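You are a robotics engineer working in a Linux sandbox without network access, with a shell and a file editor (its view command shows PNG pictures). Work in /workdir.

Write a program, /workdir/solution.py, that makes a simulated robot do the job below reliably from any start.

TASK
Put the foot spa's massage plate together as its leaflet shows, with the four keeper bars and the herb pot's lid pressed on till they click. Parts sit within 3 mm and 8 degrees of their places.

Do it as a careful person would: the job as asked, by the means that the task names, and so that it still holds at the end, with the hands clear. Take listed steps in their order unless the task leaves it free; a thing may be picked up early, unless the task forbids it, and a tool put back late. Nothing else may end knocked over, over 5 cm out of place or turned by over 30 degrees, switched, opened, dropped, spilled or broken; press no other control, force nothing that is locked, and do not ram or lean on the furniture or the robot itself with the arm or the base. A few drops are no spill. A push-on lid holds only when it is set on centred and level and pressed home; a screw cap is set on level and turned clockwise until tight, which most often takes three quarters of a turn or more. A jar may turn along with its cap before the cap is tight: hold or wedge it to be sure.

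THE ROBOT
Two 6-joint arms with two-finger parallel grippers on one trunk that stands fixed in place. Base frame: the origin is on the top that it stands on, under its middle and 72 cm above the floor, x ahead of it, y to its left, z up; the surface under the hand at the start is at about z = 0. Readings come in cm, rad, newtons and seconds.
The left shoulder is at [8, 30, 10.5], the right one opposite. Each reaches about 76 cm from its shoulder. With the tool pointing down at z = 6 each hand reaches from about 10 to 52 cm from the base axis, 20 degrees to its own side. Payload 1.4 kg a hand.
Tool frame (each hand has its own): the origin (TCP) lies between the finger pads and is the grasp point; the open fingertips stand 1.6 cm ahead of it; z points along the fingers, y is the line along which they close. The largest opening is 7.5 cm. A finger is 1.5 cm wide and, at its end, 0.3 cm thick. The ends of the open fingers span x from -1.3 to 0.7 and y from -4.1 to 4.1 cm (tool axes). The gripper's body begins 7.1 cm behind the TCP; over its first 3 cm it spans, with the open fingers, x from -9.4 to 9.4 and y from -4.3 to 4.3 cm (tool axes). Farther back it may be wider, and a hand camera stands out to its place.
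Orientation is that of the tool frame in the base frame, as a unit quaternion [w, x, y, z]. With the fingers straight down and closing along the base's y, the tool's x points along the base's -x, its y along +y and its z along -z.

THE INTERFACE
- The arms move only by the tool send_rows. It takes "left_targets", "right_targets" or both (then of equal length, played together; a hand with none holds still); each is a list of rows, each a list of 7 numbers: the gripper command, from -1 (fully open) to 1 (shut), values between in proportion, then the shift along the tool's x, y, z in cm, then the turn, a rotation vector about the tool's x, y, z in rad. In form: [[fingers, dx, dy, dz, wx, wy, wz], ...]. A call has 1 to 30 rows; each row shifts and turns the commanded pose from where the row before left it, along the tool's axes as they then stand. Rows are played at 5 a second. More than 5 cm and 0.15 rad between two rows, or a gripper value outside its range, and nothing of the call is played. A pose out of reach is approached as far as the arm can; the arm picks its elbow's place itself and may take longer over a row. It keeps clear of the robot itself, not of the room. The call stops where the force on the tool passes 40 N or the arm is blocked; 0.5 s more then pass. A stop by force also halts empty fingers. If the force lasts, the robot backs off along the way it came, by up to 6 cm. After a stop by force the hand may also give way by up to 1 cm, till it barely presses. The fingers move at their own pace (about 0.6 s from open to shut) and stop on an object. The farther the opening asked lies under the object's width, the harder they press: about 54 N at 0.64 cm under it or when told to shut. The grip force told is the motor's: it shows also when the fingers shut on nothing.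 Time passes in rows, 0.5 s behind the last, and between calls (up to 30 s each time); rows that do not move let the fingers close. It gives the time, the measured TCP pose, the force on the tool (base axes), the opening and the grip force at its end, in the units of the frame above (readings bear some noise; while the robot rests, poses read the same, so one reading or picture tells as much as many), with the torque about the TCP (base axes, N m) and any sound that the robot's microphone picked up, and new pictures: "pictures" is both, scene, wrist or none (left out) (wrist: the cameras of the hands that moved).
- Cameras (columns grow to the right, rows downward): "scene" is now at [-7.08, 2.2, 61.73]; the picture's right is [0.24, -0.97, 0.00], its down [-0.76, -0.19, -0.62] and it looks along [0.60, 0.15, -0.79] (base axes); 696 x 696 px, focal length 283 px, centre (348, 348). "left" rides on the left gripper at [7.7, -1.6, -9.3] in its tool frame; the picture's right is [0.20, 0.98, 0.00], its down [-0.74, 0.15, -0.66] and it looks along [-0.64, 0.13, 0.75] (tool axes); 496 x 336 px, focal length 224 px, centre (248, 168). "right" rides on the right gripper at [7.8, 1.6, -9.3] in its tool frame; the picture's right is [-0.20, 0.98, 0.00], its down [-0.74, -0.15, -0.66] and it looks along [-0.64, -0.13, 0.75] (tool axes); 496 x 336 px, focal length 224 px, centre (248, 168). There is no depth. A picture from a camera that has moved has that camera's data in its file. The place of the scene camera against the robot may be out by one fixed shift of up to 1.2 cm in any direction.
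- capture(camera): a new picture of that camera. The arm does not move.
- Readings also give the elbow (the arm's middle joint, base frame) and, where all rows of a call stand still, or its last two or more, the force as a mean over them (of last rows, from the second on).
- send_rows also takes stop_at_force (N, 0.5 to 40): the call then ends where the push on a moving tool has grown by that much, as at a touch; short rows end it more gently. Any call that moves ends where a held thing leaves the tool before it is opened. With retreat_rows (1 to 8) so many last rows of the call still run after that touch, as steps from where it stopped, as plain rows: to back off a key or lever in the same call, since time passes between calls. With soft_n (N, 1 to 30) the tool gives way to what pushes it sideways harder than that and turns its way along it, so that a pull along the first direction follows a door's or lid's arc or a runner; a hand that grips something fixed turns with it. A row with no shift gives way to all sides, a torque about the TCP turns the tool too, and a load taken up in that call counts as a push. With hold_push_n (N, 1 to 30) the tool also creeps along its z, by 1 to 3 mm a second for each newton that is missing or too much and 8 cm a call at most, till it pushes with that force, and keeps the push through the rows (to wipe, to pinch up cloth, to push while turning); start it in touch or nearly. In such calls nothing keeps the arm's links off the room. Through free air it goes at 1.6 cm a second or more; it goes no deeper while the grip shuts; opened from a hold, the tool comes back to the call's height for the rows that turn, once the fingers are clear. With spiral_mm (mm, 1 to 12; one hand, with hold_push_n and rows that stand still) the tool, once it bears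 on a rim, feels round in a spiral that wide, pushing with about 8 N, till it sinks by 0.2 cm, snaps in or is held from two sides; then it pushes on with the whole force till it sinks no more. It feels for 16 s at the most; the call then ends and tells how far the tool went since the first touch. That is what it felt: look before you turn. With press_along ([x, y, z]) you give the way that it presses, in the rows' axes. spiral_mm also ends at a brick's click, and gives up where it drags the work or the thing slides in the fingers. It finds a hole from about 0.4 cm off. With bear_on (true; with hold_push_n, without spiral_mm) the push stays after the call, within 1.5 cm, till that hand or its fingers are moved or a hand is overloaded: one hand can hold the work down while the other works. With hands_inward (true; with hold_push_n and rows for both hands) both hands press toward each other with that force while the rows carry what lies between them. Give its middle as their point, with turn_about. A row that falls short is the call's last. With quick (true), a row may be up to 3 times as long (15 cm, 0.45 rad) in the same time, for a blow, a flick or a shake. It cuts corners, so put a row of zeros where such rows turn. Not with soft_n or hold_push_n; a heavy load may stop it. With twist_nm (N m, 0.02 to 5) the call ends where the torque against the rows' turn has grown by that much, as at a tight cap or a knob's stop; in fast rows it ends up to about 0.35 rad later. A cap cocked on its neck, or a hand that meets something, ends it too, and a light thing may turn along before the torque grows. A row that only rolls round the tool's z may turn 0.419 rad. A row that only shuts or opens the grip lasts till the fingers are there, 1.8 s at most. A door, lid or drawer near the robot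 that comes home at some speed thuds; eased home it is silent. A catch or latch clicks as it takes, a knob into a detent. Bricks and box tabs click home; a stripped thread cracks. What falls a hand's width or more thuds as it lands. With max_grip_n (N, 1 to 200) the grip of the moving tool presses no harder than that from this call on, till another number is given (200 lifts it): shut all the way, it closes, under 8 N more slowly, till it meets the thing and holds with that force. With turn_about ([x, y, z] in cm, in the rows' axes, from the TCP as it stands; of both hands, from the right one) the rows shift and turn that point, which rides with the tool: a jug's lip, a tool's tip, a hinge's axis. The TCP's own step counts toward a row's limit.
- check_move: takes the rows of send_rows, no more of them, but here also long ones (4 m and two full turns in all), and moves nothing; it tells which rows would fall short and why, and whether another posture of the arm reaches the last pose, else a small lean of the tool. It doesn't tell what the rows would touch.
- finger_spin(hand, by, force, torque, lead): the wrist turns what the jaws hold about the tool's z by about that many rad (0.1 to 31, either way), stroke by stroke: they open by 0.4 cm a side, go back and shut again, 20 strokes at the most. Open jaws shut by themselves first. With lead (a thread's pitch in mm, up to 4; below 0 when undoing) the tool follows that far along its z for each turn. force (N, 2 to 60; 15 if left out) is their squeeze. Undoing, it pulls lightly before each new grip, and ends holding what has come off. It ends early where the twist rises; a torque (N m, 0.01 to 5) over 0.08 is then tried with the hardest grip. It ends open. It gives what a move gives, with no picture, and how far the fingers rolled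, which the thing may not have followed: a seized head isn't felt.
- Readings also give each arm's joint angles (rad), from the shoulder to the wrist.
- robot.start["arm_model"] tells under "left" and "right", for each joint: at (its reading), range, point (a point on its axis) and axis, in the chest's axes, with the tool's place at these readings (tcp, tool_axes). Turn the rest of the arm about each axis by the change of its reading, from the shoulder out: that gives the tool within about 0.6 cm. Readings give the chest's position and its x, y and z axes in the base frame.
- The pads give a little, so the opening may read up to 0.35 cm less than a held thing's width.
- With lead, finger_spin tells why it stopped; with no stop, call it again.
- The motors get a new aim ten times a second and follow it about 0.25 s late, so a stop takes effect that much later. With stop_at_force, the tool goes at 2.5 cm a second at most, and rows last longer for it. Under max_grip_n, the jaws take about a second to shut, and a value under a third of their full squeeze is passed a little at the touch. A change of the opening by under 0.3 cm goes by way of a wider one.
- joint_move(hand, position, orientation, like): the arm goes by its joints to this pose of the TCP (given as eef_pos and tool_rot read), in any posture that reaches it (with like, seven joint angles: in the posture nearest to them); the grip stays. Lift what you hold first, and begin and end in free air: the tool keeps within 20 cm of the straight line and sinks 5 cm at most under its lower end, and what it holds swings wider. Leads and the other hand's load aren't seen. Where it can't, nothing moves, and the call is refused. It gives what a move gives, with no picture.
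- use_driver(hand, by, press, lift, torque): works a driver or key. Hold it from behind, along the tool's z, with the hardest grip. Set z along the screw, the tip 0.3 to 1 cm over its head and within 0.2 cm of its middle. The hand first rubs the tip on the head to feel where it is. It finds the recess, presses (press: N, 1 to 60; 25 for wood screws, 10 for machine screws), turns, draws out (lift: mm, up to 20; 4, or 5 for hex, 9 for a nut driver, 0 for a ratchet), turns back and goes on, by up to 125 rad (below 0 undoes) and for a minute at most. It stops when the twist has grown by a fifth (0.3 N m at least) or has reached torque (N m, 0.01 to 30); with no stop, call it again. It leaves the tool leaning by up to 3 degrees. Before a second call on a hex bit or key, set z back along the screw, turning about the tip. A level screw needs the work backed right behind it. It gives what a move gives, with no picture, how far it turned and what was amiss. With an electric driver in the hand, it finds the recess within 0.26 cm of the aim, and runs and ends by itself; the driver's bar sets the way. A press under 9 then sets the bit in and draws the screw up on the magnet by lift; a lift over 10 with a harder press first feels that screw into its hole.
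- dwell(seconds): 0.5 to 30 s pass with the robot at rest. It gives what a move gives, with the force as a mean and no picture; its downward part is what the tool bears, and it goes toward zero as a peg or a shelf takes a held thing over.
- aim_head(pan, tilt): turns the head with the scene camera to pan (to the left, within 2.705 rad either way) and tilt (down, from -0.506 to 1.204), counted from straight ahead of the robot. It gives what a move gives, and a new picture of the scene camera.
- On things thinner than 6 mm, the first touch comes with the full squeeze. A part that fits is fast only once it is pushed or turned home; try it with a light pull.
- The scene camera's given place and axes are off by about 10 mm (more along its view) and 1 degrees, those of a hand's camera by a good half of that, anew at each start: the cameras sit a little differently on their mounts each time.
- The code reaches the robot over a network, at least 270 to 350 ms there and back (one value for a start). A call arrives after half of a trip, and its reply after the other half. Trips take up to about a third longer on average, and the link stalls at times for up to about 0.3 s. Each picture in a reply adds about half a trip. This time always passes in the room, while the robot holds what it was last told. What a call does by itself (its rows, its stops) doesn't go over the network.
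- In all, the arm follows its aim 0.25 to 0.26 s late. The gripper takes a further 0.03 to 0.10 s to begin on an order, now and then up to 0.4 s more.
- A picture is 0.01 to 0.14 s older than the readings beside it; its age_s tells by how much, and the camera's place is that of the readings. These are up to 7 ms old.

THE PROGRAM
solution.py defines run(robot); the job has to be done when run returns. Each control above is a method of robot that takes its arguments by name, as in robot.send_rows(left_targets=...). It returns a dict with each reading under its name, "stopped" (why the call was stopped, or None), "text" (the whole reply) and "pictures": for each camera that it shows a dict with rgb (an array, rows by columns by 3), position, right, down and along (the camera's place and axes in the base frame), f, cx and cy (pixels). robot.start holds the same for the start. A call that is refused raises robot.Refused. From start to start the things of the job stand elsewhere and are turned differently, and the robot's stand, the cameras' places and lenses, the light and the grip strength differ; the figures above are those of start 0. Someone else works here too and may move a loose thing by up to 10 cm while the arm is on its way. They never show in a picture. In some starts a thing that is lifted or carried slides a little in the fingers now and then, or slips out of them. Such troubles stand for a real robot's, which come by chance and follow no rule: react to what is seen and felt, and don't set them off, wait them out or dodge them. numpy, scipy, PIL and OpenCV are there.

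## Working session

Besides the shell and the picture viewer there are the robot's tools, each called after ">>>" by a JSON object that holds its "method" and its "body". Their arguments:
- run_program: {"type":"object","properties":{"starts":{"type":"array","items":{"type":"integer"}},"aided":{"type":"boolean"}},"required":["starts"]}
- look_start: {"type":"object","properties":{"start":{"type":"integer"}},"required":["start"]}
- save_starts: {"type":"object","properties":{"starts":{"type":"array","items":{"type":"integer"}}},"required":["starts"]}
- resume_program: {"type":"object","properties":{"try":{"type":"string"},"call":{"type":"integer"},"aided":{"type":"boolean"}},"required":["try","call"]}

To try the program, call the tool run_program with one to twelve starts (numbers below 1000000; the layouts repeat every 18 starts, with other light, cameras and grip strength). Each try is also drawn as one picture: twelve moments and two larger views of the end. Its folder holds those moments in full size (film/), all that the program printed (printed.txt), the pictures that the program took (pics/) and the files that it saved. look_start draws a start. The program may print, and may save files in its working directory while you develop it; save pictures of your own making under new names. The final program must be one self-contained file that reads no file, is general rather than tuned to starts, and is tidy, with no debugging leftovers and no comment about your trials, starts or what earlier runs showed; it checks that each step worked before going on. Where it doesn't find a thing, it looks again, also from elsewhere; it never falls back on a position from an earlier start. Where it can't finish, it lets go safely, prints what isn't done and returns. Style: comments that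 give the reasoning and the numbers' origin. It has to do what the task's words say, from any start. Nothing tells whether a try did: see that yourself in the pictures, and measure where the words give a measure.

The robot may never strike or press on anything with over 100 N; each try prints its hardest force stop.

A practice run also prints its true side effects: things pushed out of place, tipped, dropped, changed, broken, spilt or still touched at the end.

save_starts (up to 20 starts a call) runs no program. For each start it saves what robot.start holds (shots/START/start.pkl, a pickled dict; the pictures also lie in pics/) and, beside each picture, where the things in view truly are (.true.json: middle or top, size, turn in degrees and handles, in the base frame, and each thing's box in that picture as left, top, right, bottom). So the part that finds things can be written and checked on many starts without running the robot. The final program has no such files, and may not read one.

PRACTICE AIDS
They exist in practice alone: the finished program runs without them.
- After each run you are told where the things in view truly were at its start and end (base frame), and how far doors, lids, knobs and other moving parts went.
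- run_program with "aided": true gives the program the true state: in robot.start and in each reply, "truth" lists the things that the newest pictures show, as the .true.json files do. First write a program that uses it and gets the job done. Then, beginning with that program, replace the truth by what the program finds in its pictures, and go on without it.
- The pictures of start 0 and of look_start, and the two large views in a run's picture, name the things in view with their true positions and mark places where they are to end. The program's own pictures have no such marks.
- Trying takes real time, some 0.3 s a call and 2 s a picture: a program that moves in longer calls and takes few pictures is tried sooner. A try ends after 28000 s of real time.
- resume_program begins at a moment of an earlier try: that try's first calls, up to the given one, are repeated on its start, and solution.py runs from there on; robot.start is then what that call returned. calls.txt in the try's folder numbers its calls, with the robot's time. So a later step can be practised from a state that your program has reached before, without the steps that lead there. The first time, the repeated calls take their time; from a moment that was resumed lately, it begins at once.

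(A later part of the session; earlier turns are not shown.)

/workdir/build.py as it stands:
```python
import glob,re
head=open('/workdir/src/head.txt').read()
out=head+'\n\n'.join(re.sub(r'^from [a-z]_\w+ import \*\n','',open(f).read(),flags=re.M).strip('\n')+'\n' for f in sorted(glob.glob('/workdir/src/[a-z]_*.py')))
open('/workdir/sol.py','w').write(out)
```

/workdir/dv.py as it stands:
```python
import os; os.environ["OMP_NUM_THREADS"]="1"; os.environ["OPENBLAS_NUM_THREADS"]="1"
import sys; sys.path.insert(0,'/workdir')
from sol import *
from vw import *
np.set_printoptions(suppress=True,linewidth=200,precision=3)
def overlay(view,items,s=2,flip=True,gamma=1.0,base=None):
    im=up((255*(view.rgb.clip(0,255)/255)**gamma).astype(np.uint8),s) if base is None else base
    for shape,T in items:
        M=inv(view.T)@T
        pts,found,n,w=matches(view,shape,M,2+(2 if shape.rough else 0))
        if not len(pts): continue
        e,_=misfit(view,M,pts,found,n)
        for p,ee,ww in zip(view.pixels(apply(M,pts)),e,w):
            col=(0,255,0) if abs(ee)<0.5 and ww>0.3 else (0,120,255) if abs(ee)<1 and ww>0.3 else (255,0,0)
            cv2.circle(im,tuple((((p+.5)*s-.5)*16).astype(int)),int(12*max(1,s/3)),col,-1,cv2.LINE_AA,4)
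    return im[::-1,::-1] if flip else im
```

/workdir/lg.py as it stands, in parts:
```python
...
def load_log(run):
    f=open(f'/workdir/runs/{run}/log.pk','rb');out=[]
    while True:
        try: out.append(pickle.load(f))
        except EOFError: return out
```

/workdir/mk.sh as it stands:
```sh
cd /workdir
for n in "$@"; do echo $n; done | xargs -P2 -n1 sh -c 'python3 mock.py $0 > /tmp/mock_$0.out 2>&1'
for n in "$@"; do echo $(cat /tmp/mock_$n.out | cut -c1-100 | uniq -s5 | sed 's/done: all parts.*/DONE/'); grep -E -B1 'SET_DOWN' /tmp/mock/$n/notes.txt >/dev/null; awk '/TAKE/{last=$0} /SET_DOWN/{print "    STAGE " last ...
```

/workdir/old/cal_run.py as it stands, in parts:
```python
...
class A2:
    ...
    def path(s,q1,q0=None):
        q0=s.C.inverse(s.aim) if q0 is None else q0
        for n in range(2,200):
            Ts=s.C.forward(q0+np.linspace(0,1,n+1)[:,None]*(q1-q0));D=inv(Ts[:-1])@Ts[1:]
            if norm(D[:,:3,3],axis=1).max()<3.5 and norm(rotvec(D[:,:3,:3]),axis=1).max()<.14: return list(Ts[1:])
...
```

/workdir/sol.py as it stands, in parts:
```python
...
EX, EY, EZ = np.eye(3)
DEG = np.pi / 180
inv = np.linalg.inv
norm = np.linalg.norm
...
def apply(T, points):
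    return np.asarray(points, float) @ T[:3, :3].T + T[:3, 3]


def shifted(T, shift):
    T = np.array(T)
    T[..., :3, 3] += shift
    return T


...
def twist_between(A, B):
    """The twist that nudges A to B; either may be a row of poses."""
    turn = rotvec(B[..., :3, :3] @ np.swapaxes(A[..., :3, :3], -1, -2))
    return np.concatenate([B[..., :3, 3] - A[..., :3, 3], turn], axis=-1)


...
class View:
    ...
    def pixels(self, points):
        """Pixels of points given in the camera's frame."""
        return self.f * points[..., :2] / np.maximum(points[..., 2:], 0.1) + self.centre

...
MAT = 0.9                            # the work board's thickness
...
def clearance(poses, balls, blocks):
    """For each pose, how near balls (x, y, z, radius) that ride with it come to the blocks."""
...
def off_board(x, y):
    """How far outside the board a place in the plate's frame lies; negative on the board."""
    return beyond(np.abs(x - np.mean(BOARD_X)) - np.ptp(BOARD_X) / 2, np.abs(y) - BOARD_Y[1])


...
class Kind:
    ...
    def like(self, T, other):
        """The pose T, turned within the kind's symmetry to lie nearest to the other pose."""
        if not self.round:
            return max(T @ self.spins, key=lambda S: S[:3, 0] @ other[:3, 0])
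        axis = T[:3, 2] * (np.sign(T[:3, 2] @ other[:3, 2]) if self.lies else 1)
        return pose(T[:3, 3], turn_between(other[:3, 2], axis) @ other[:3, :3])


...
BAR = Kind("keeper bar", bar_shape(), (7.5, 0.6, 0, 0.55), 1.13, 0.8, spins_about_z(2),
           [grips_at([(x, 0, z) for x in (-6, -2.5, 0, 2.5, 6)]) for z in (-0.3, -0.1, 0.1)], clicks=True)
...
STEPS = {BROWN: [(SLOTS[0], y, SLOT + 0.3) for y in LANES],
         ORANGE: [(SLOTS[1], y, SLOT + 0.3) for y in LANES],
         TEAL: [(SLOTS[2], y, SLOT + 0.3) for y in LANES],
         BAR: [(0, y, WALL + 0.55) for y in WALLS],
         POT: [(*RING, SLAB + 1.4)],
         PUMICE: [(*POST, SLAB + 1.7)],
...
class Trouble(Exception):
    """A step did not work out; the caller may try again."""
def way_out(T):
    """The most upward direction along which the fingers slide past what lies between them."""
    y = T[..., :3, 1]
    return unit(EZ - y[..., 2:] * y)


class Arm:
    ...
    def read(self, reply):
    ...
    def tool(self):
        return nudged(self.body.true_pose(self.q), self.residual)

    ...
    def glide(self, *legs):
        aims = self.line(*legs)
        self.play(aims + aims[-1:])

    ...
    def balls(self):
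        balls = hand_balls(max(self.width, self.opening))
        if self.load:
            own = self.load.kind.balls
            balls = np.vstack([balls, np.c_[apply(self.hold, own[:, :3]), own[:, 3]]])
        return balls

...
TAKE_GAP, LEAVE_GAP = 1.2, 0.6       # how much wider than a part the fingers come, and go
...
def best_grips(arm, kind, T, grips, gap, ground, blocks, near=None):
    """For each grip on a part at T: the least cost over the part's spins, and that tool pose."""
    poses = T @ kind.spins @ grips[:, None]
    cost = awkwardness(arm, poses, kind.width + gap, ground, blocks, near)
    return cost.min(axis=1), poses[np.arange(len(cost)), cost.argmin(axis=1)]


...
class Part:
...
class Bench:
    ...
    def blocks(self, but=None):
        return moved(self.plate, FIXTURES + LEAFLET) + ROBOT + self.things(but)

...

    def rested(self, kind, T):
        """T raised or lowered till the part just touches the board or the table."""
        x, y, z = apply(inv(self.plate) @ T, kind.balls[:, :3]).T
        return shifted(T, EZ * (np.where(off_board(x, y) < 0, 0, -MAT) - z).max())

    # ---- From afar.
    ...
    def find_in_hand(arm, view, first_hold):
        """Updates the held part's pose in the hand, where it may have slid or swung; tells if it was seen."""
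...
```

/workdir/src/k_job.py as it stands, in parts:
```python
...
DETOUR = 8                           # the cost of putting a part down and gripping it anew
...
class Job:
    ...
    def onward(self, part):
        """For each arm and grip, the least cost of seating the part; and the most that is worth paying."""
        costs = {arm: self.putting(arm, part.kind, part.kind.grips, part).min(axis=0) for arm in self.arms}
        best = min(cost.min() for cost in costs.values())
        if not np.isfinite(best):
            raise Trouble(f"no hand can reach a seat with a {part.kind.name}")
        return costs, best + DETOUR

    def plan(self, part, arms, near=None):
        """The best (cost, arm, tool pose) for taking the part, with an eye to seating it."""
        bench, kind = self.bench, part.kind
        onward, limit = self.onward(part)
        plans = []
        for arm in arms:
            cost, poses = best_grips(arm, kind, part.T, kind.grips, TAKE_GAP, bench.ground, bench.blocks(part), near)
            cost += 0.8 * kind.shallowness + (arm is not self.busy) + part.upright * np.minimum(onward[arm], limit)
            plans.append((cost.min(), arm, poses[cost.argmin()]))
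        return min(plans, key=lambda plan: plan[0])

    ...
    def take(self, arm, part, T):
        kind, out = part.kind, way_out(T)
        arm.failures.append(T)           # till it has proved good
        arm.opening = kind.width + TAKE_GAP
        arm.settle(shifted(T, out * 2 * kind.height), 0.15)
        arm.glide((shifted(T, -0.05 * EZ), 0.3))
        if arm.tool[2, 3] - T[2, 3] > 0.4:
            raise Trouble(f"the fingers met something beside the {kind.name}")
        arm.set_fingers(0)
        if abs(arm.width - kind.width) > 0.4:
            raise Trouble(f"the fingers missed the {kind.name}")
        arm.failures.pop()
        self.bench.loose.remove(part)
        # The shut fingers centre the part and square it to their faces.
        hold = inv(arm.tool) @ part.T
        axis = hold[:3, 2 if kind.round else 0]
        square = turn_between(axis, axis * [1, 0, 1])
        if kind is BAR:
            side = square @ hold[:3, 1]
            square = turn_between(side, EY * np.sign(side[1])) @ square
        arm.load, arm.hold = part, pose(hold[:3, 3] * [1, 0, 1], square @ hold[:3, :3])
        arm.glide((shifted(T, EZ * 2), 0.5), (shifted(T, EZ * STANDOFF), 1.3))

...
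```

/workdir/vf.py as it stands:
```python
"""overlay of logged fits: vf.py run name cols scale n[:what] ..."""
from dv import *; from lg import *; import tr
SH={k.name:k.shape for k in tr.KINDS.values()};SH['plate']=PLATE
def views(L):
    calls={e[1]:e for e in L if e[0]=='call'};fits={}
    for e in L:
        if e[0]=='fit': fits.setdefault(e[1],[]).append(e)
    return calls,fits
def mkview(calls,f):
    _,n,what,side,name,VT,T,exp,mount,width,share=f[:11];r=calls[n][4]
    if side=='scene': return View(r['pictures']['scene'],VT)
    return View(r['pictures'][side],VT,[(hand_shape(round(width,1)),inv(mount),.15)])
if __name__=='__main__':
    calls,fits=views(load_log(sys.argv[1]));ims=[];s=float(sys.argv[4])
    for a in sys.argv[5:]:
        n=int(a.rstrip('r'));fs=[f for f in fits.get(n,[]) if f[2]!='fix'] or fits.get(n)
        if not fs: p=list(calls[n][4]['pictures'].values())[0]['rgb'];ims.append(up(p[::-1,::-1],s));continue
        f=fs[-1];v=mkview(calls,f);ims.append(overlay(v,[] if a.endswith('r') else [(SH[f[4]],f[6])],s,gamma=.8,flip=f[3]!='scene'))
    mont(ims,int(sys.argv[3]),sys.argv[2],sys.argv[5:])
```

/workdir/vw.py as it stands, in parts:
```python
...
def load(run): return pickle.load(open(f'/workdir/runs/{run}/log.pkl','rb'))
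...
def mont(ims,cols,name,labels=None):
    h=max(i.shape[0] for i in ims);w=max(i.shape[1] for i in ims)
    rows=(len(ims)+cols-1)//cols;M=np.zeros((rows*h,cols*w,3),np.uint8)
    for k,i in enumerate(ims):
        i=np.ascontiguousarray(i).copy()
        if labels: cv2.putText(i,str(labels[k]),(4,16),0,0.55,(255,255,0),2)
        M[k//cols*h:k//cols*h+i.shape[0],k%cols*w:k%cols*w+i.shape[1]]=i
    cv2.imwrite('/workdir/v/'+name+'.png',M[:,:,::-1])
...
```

View /workdir/v/a.png

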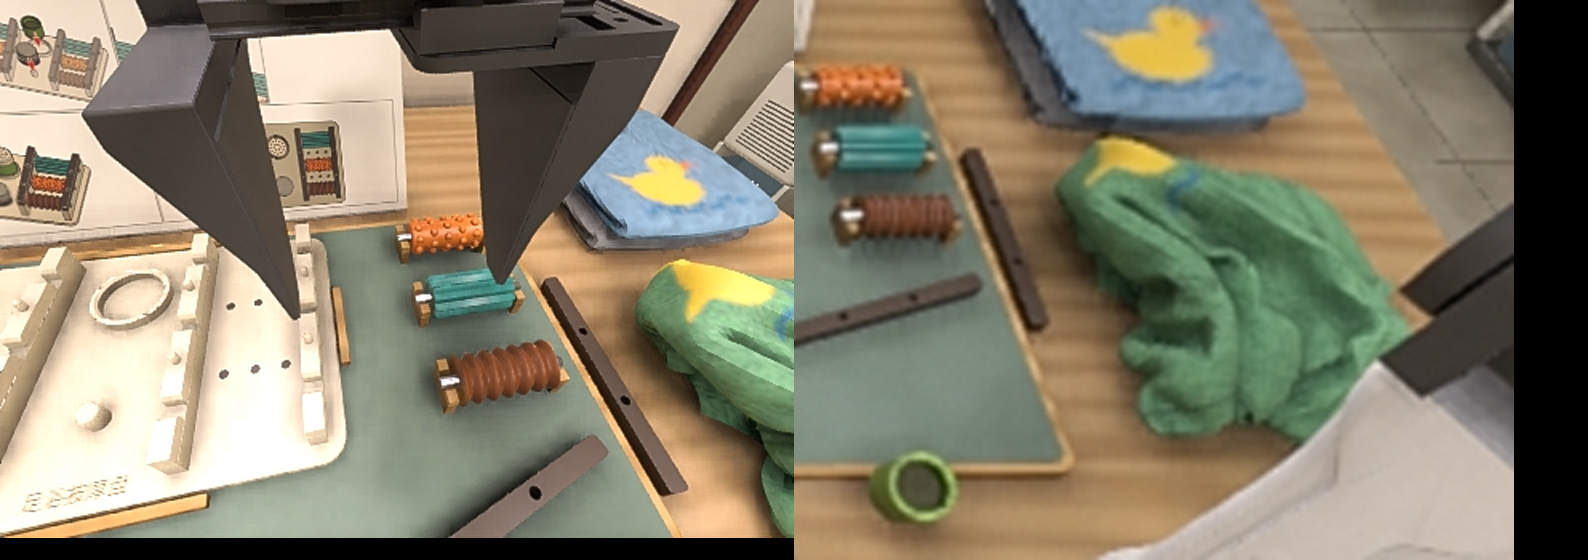

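```bash
cd /workdir; python3 - <<'E'
p='src/k_job.py';s=open(p).read()
s=s.replace('''            cost, poses = best_grips(arm, kind, part.T, kind.grips, TAKE_GAP, bench.ground, bench.blocks(part), near)
            cost += 0.8 * kind.shallowness + (arm is not self.busy) + part.upright * np.minimum(onward[arm], limit)
            plans.append((cost.min(), arm, poses[cost.argmin()]))
''','''            # A bar that lies close along the board can be had by putting one finger down on the mat.
            for ground, extra in [(bench.ground, 0), (bench.ground[:1], DETOUR)][:2 if bench.is_beside(part) else 1]:
                cost, poses = best_grips(arm, kind, part.T, kind.grips, TAKE_GAP, ground, bench.blocks(part), near)
                cost += extra + 0.8 * kind.shallowness + (arm is not self.busy) + part.upright * np.minimum(onward[arm], limit)
                plans.append((cost.min(), arm, poses[cost.argmin()]))
''')
s=s.replace('''        if arm.tool[2, 3] - T[2, 3] > 0.4:
            raise Trouble(f"the fingers met''','''        if clearance(T[None], arm.balls(), bench.ground)[0] < 0:
            # The finger on the mat slides off its edge, drops in behind the bar and pushes that clear.
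            away = max(T[:3, 1], -T[:3, 1], key=lambda way: bench.outside(T[:3, 3] + way))
            T = shifted(T, 1.6 * away * [1, 1, 0])
            arm.glide((T, 0.15))
        if arm.tool[2, 3] - T[2, 3] > 0.4:
            raise Trouble(f"the fingers met''')
s=s.replace('''        kind, out = part.kind, way_out(T)
        arm.failures''','''        bench, kind, out = self.bench, part.kind, way_out(T)
        arm.failures''').replace('''        arm.failures.pop()
        self.bench.loose.remove(part)''','''        arm.failures.pop()
        bench.loose.remove(part)''')
open(p,'w').write(s)
p='src/j_bench.py';s=open(p).read()
s=s.replace('''    def rested(self, kind, T):
        """T raised or lowered till the part just touches the board or the table."""
        x, y, z = apply(inv(self.plate) @ T, kind.balls[:, :3]).T
        return shifted(T, EZ * (np.where(off_board(x, y) < 0, 0, -MAT) - z).max())
''','''    def outside(self, points):
        """How far outside the board these points lie."""
        return off_board(*apply(inv(self.plate), points).T[:2])

    def rested(self, kind, T):
        """T raised or lowered till the part just touches the board or the table."""
        points = apply(T, kind.balls[:, :3])
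        return shifted(T, EZ * (np.where(self.outside(points) < 0, MAT, 0) - points[:, 2]).max())

    def is_beside(self, part):
        """Whether it is a bar that lies on the table, close to the board."""
        return part.kind is BAR and part.T[2, 3] < MAT and 0 < self.outside(part.T[:3, 3]) < 2.5
''')
open(p,'w').write(s)
E
python3 build.py; bash mk.sh 4 0; grep -A8 'TAKE keeper bar right \[39' /tmp/mock/4/notes.txt
cat > t_hand.py <<'E'
from vf import *
import sol
for run in sys.argv[1:]:
    L=load_log(run);calls,fits=views(L)
    for n,fs in fits.items():
        for f in fs:
            if f[2]!='hand': continue
            _,n,what,side,name,VT,T,exp,mount,width,share=f[:11];v=mkview(calls,f)
            class A: pass
            a=A();a.tool=VT@inv(mount);a.hold=inv(a.tool)@exp;a.load=Part(next(k for k in STEPS if k.name==name),None);h0=a.hold
            shares=[];ol=sol.locate
            def loc(*x,**k): r=ol(*x,**k);shares.append(round(float(r.share),2));return r
            sol.locate=loc;ok=Bench.find_in_hand(a,v,h0);sol.locate=ol
            e=twist_between(h0,a.load.kind.like(a.hold,h0))
            if len(shares)>1 or norm(e[:3])>.15 or norm(e[3:])>3*DEG: print(run[4:],n,name,shares,(e[:3]*10).round(1),(e[3:]/DEG).round(1))
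E
python3 t_hand.py 010_start9 010_start1 010_start5 010_start12
```

```text
--- 4 13 [223] the keeper bar did not go in; lifting it for another try [325] DONE cpu 33 sim 665 calls 325
    STAGE 175 t364 TAKE keeper bar right [17.4 -21.8 1.1] tilt 4 pitch 4 side 1 roll 17
    STAGE 209 t430 TAKE keeper bar right [39.3 -44.2 0.6] tilt 14 pitch 13 side -6 roll -24
--- 0 13 [312] DONE cpu 37 sim 694 calls 312
    STAGE 201 t446 TAKE keeper bar left [16.0 27.6 0.6] tilt 0 pitch 0 side 0 roll -37
   262 t588 TAKE pumice disc left [66.7 36.8 1.7] tilt 42 pitch 33 side 27 roll 35
    STAGE 262 t588 TAKE pumice disc left [66.7 36.8 1.7] tilt 42 pitch 33 side 27 roll 35
209 t430 TAKE keeper bar right [39.3 -44.2 0.6] tilt 14 pitch 13 side -6 roll -24
   width 1.13
  218 lower [45.3 -2.5 4.4] tilt 14 pitch 11 side 8 roll 36 (0.0 0.0 13.0 | 0.0 -0.0 -0.0)
   lowered in 5 (-0.0 -0.0 -16.0 | 0.0 -0.0 -0.0) None FAILED
223 t462 >> the keeper bar did not go in; lifting it for another try
  228 lower [45.3 -2.5 4.4] tilt 14 pitch 11 side 8 roll 36 (0.0 0.0 13.0 | 0.0 -0.0 -0.0)
   lowered in 5 (-0.0 0.0 -16.0 | 0.0 -0.0 -0.0) None FAILED
233 t480 >> the keeper bar did not go in; lifting it for another try
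  238 lower [45.3 -2.5 4.4] tilt 14 pitch 11 side 8 roll 36 (0.0 0.0 13.0 | 0.0 -0.0 -0.0)
start9 23 brown roller [0.76, 0.77] [-1.8 -0.2 -1. ] [0.  0.5 0.8]
start9 27 brown roller [0.85, 0.88] [ 0.1 -0.   0. ] [-0.   0.1 -0.2]
start9 31 brown roller [0.88, 0.93] [-0.1  0.1  0.1] [0.  0.2 0.2]
start9 62 brown roller [0.58, 0.59] [ 1.  -0.3  0.5] [ 0.   0.1 -0.4]
start9 94 orange roller [0.81, 0.83] [-0.8  0.2  1.4] [ 0.  -0.   0.2]
start9 98 orange roller [0.89, 0.9] [0.2 0.1 0. ] [-0.   0.3 -0.6]
start9 109 orange roller [0.88, 0.89] [ 0.   0.  -0.1] [0.  0.  0.1]
start9 129 orange roller [0.8, 0.78] [-0.7 -0.1  0.5] [-0.   1.2 -1.1]
start9 133 orange roller [0.94] [-1.1 -0.2  1.2] [-0.  -0.7 -0.3]
start9 164 teal roller [0.77, 0.8] [-2.3  0.3  0.1] [-0.   1.   1.3]
start9 175 teal roller [0.9, 0.92] [-0.2 -0.1  0.4] [ 0.  -0.4 -0. ]
start9 195 teal roller [0.64, 0.82] [ -1.2   0.4 -16.3] [  0.1 -32.9   0.7]
start9 350 pumice disc [0.91] [-1.8 -0.2  3.3] [ 0.   1.8 -0. ]
start9 354 pumice disc [0.75, 0.95] [-1.9 -0.3 10.2] [ 0.8 -0.5  0. ]
start9 358 pumice disc [0.8, 0.9] [ 1.  -0.1 11.3] [ 1.3 -0.5  0. ]
start9 363 pumice disc [0.82, 0.92] [ 0.9  0.  11.5] [ 1.1 -0.7  0. ]
start9 368 pumice disc [0.63, 0.91] [4.5 0.1 6.7] [  0.6 -18.5   0.2]
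start9 390 herb pot lid [0.86, 0.86] [ 0.  -0.1 -0.8] [ 0.5 -0.6  0.2]
start9 395 herb pot lid [0.84, 0.85] [ 0.1  0.  -0. ] [-0.1  0.5 -0. ]
start9 402 herb pot lid [0.84, 0.86] [ 0.  0. -0.] [-0.2 -0.  -0.1]
start1 19 brown roller [0.76, 0.74] [ 0.1  0.1 -1. ] [-0.  2.  0.]
start1 23 brown roller [0.89, 0.88] [-0.4  0.   0.3] [ 0.  -0.2  0.9]
start1 59 brown roller [0.74, 0.74] [ 2.8 -0.1  0.3] [-0.   0.7 -0.1]
start1 70 brown roller [0.89, 0.91] [ 0.1 -0.   0. ] [-0.   0.1 -0. ]
start1 91 orange roller [0.72, 0.78] [0.4 0.1 0.4] [-0.   1.1 -0.4]
start1 95 orange roller [0.85, 0.91] [-1.1  0.   1.1] [ 0.  -0.2  0.3]
start1 102 orange roller [0.88, 0.92] [-0.3  0.1  0.6] [-0.  -0.4  0. ]
start1 125 orange roller [0.73, 0.8] [-1.6 -0.5  2. ] [-0.   1.7 -0.6]
start1 129 orange roller [0.87, 0.86] [-1.3 -0.   1.8] [ 0.  -0.4  0.4]
start1 136 orange roller [0.88, 0.88] [-0.4 -0.   1.1] [ 0.  -0.   0.3]
start1 161 teal roller [0.68, 0.79] [-1.  -1.   0.7] [-0.1 -1.7 -1.2]
start1 165 teal roller [0.86, 0.92] [1.6 0.3 2.2] [ 0.  -0.8  0.2]
start1 172 teal roller [0.86, 0.88] [-0.2 -0.1  0.4] [ 0.  -0.   0.1]
start1 194 teal roller [0.86, 0.87] [-3.  -0.   0.5] [-0.  -1.  -0.9]
start1 220 keeper bar [0.84, 0.96] [-0.1 -0.2 -3.5] [-0.1 -8.   0.3]
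start1 248 keeper bar [0.6, 0.81] [-4.1  0.   4.6] [-0.3  0.7 -0.2]
start1 266 keeper bar [0.68, 0.77] [2.3 0.2 0.5] [ 0.1 -1.6 -1.4]
start1 306 herb pot [0.85, 0.86] [0.4 0.3 3.6] [-1.  -0.  -0.1]
start1 311 herb pot [0.78, 0.8] [-0.4 -0.1  0.6] [ 0.  -0.2  0. ]
start1 313 herb pot [0.8, 0.88] [-1.2 -0.   1.1] [-1.2 -2.3 -0.1]
start1 334 pumice disc [0.75, 0.93] [-2.6 -0.6  4.5] [0.8 2.3 0. ]
start1 338 pumice disc [0.75, 0.86] [-2.1 -0.4  4.8] [-0.1  1.4  0. ]
start1 345 pumice disc [0.71, 0.87] [-2.  -0.5  4.5] [-0.2  1.8  0. ]
start1 363 herb pot lid [0.84, 0.84] [-0.4  0.  -0.6] [-0.4  0.2 -0.1]
start1 367 herb pot lid [0.76, 0.77] [ 0.1  0.  -0.1] [-0.1  0.2 -0. ]
start1 373 herb pot lid [0.72, 0.55] [ 0.2  0.  -0.2] [0.1 0.6 0. ]
start1 376 herb pot lid [0.82, 0.81] [-0.1  0.   0.1] [-0.2 -0.4 -0. ]
start5 24 brown roller [0.7, 0.72] [-0.8 -0.2 -1. ] [-0.  -0.1 -0.2]
start5 52 brown roller [0.76, 0.76] [ 0.9 -0.   0.4] [0.  0.4 0.1]
start5 56 brown roller [0.86, 0.86] [ 0.4 -0.2 -0.7] [-0.   1.1 -0.5]
start5 61 brown roller [0.86, 0.89] [ 0.1 -0.  -0. ] [0.  0.2 0.1]
start5 79 orange roller [0.8, 0.78] [-0.4 -0.1  1.1] [-0.   0.7 -0.2]
start5 90 orange roller [0.86, 0.91] [-0.2  0.1  0.5] [-0.  -0.3 -0.1]
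start5 110 orange roller [0.75, 0.74] [ 0.8 -0.2  1. ] [-0.   1.9  0. ]
start5 114 orange roller [0.84, 0.87] [-1.2 -0.2  1.3] [-0.  -0.3 -0.5]
start5 121 orange roller [0.88, 0.88] [-0.5 -0.1  0.9] [-0.  -0.5 -0. ]
start5 148 teal roller [0.76, 0.81] [-2.  -0.4 -0. ] [0.  0.3 0. ]
start5 179 teal roller [0.75, 0.78] [-0.9  0.  -0.6] [ 0.1 -1.4  0.7]
start5 208 keeper bar [0.87, 0.87] [-0.4 -0.1  0.4] [-1.4  0.6  0.2]
start5 247 keeper bar [0.78, 0.84] [ 2.8 -0.1 -0.2] [ 0.3  0.2 -0.6]
start5 291 keeper bar [0.82, 0.83] [-0.2  0.2  0.3] [ 0.1 -0.1 -0.4]
start5 295 keeper bar [0.82, 0.82] [-0.3  0.2  0.2] [-0.2 -0.4 -0.2]
start5 325 keeper bar [0.81, 0.88] [-0.4  0.3  0.4] [ 0.4 -0.4 -0.4]
start5 331 keeper bar [0.83, 0.83] [0.1 0.1 0.1] [ 0.3  0.3 -0.2]
start5 364 herb pot [0.84, 0.85] [-0.7 -0.1  0.6] [-0.7 -1.1 -0. ]
start5 371 herb pot [0.86, 0.87] [ 0.6 -0.  -0.6] [0.4 0.  0. ]
start5 393 pumice disc [0.75, 0.9] [-3.2 -0.1  4.5] [-0.4  1.6  0.1]
start5 398 pumice disc [0.78, 0.85] [0.3 0.2 6.3] [ 0.6 -7.6 -0.1]
start5 404 pumice disc [0.72, 0.93] [-1.3  0.5  5.1] [ 0.3 -3.2 -0. ]
start5 424 herb pot lid [0.89, 0.89] [-0.1  0.  -0.2] [-0.3 -0.6 -0. ]
start12 18 brown roller [0.83, 0.84] [ 0.5  0.3 -1.1] [0.  1.8 0.2]
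start12 57 brown roller [0.77, 0.79] [1.1 0.2 0. ] [0.  0.4 0.3]
start12 66 brown roller [0.86, 0.88] [ 0.2 -0.  -0.2] [0.  0.5 0. ]
start12 85 orange roller [0.67, 0.74] [  3.9   0.5 -14. ] [ -0.  -15.3  -2.7]
start12 89 orange roller [0.92] [-1.1  0.2  1.1] [-0.  -0.7  0.4]
start12 93 orange roller [0.87, 0.88] [-0.4  0.1  0.7] [-0.  -0.5  0.2]
start12 118 orange roller [0.8, 0.83] [-1.4  0.4  0.3] [-0.  -1.  -0.3]
start12 122 orange roller [0.88, 0.89] [-0.5 -0.5  1.4] [0.  0.4 0.4]
start12 126 orange roller [0.85, 0.89] [-0.4 -0.1  0.7] [-0.  -0.4 -0.1]
start12 146 teal roller [0.77, 0.87] [-1.7  0.  -7.3] [ -0.  -14.6  -0.5]
start12 157 teal roller [0.87, 0.95] [ 0.1 -0.1 -0.1] [0.  0.2 0.3]
start12 184 teal roller [0.83, 0.82] [-2.2  0.2  0.8] [0.  1.3 0.6]
start12 188 teal roller [0.88, 0.9] [0.  0.1 0.1] [-0.   0.1 -0.1]
start12 230 keeper bar [0.81, 0.81] [ 0.6 -0.  -1. ] [-0.2  0.3 -0. ]
start12 278 keeper bar [0.95] [ 2.4  0.  -0.1] [-0.2 -1.5 -0.3]
start12 283 keeper bar [0.96] [-2.4  0.   0.1] [0.2 1.5 0.1]
start12 314 keeper bar [0.68, 0.37] [0.1 0.2 0.2] [-0.1 -0.2  0.2]
start12 349 herb pot [0.98] [2.1 0.1 0. ] [ 0.1 -0.3  0. ]
start12 382 pumice disc [0.81, 0.92] [-0.7  0.3  4.3] [ 0.2  2.4 -0. ]
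```

```bash
cd /workdir; cat > t_hand2.py <<'E'
from vf import *
import sol
ims=[];lab=[]
for a_ in sys.argv[1:]:
    run,n=a_.split(':');n=int(n)
    L=load_log(run);calls,fits=views(L);f=[f for f in fits[n] if f[2]=='hand'][0]
    _,n,what,side,name,VT,T,exp,mount,width,share=f[:11];v=mkview(calls,f)
    class A: pass
    a=A();a.tool=VT@inv(mount);a.hold=inv(a.tool)@exp;a.load=Part(next(k for k in STEPS if k.name==name),None);h0=a.hold
    fs=[];ol=sol.locate
    def loc(*x,**k): r=ol(*x,**k);fs.append(r);return r
    sol.locate=loc;ok=Bench.find_in_hand(a,v,h0);sol.locate=ol
    u,w=v.pixels(apply(inv(VT),exp[:3,3])).astype(int);u=495-u;w=335-w
    for r in fs:
        ims.append(overlay(v,[(a.load.kind.shape,r.T)],2.5,gamma=.8)[int(2.5*(w-55)):int(2.5*(w+55)),int(2.5*(u-70)):int(2.5*(u+70))]);lab.append(f'{n} {r.share:.2f}/{r.count}')
mont(ims,4,'a',lab)
E
python3 t_hand2.py 010_start9:195 010_start12:85 010_start12:146 010_start9:354 010_start9:363 010_start9:368 010_start1:220 010_start1:248
```

```text
(no output)
```

View /workdir/v/a.png

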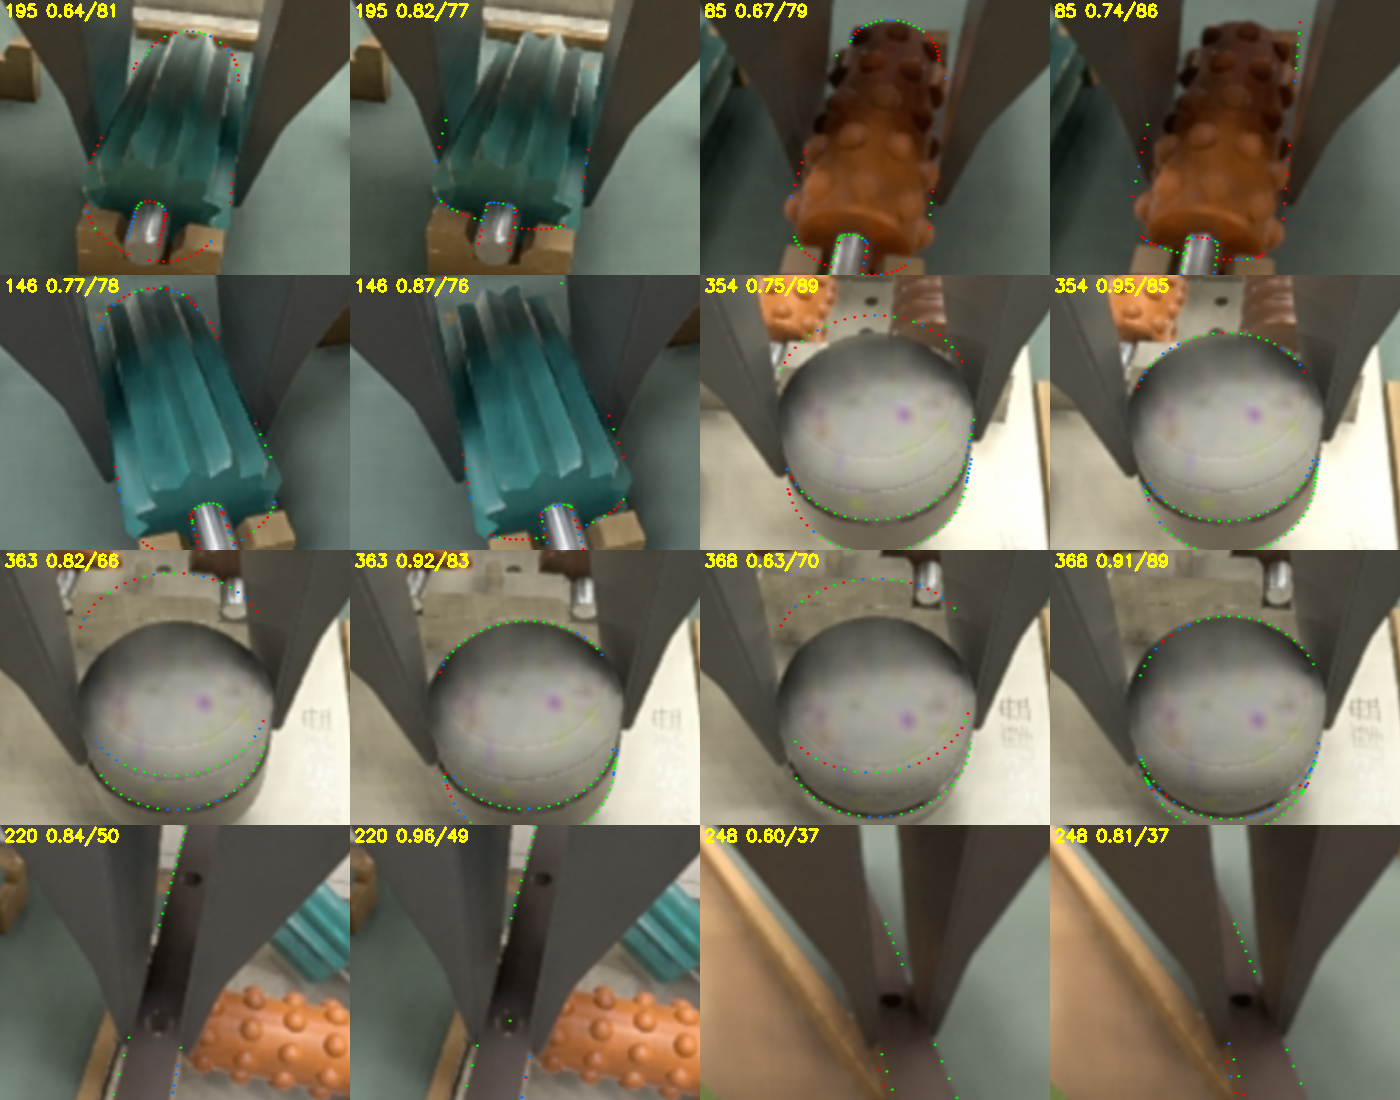

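```bash
cd /workdir; cat > solution.py <<'E'
import sys; sys.path.insert(0,'/workdir')
from dev import run
E
```

```text
(no output)
```

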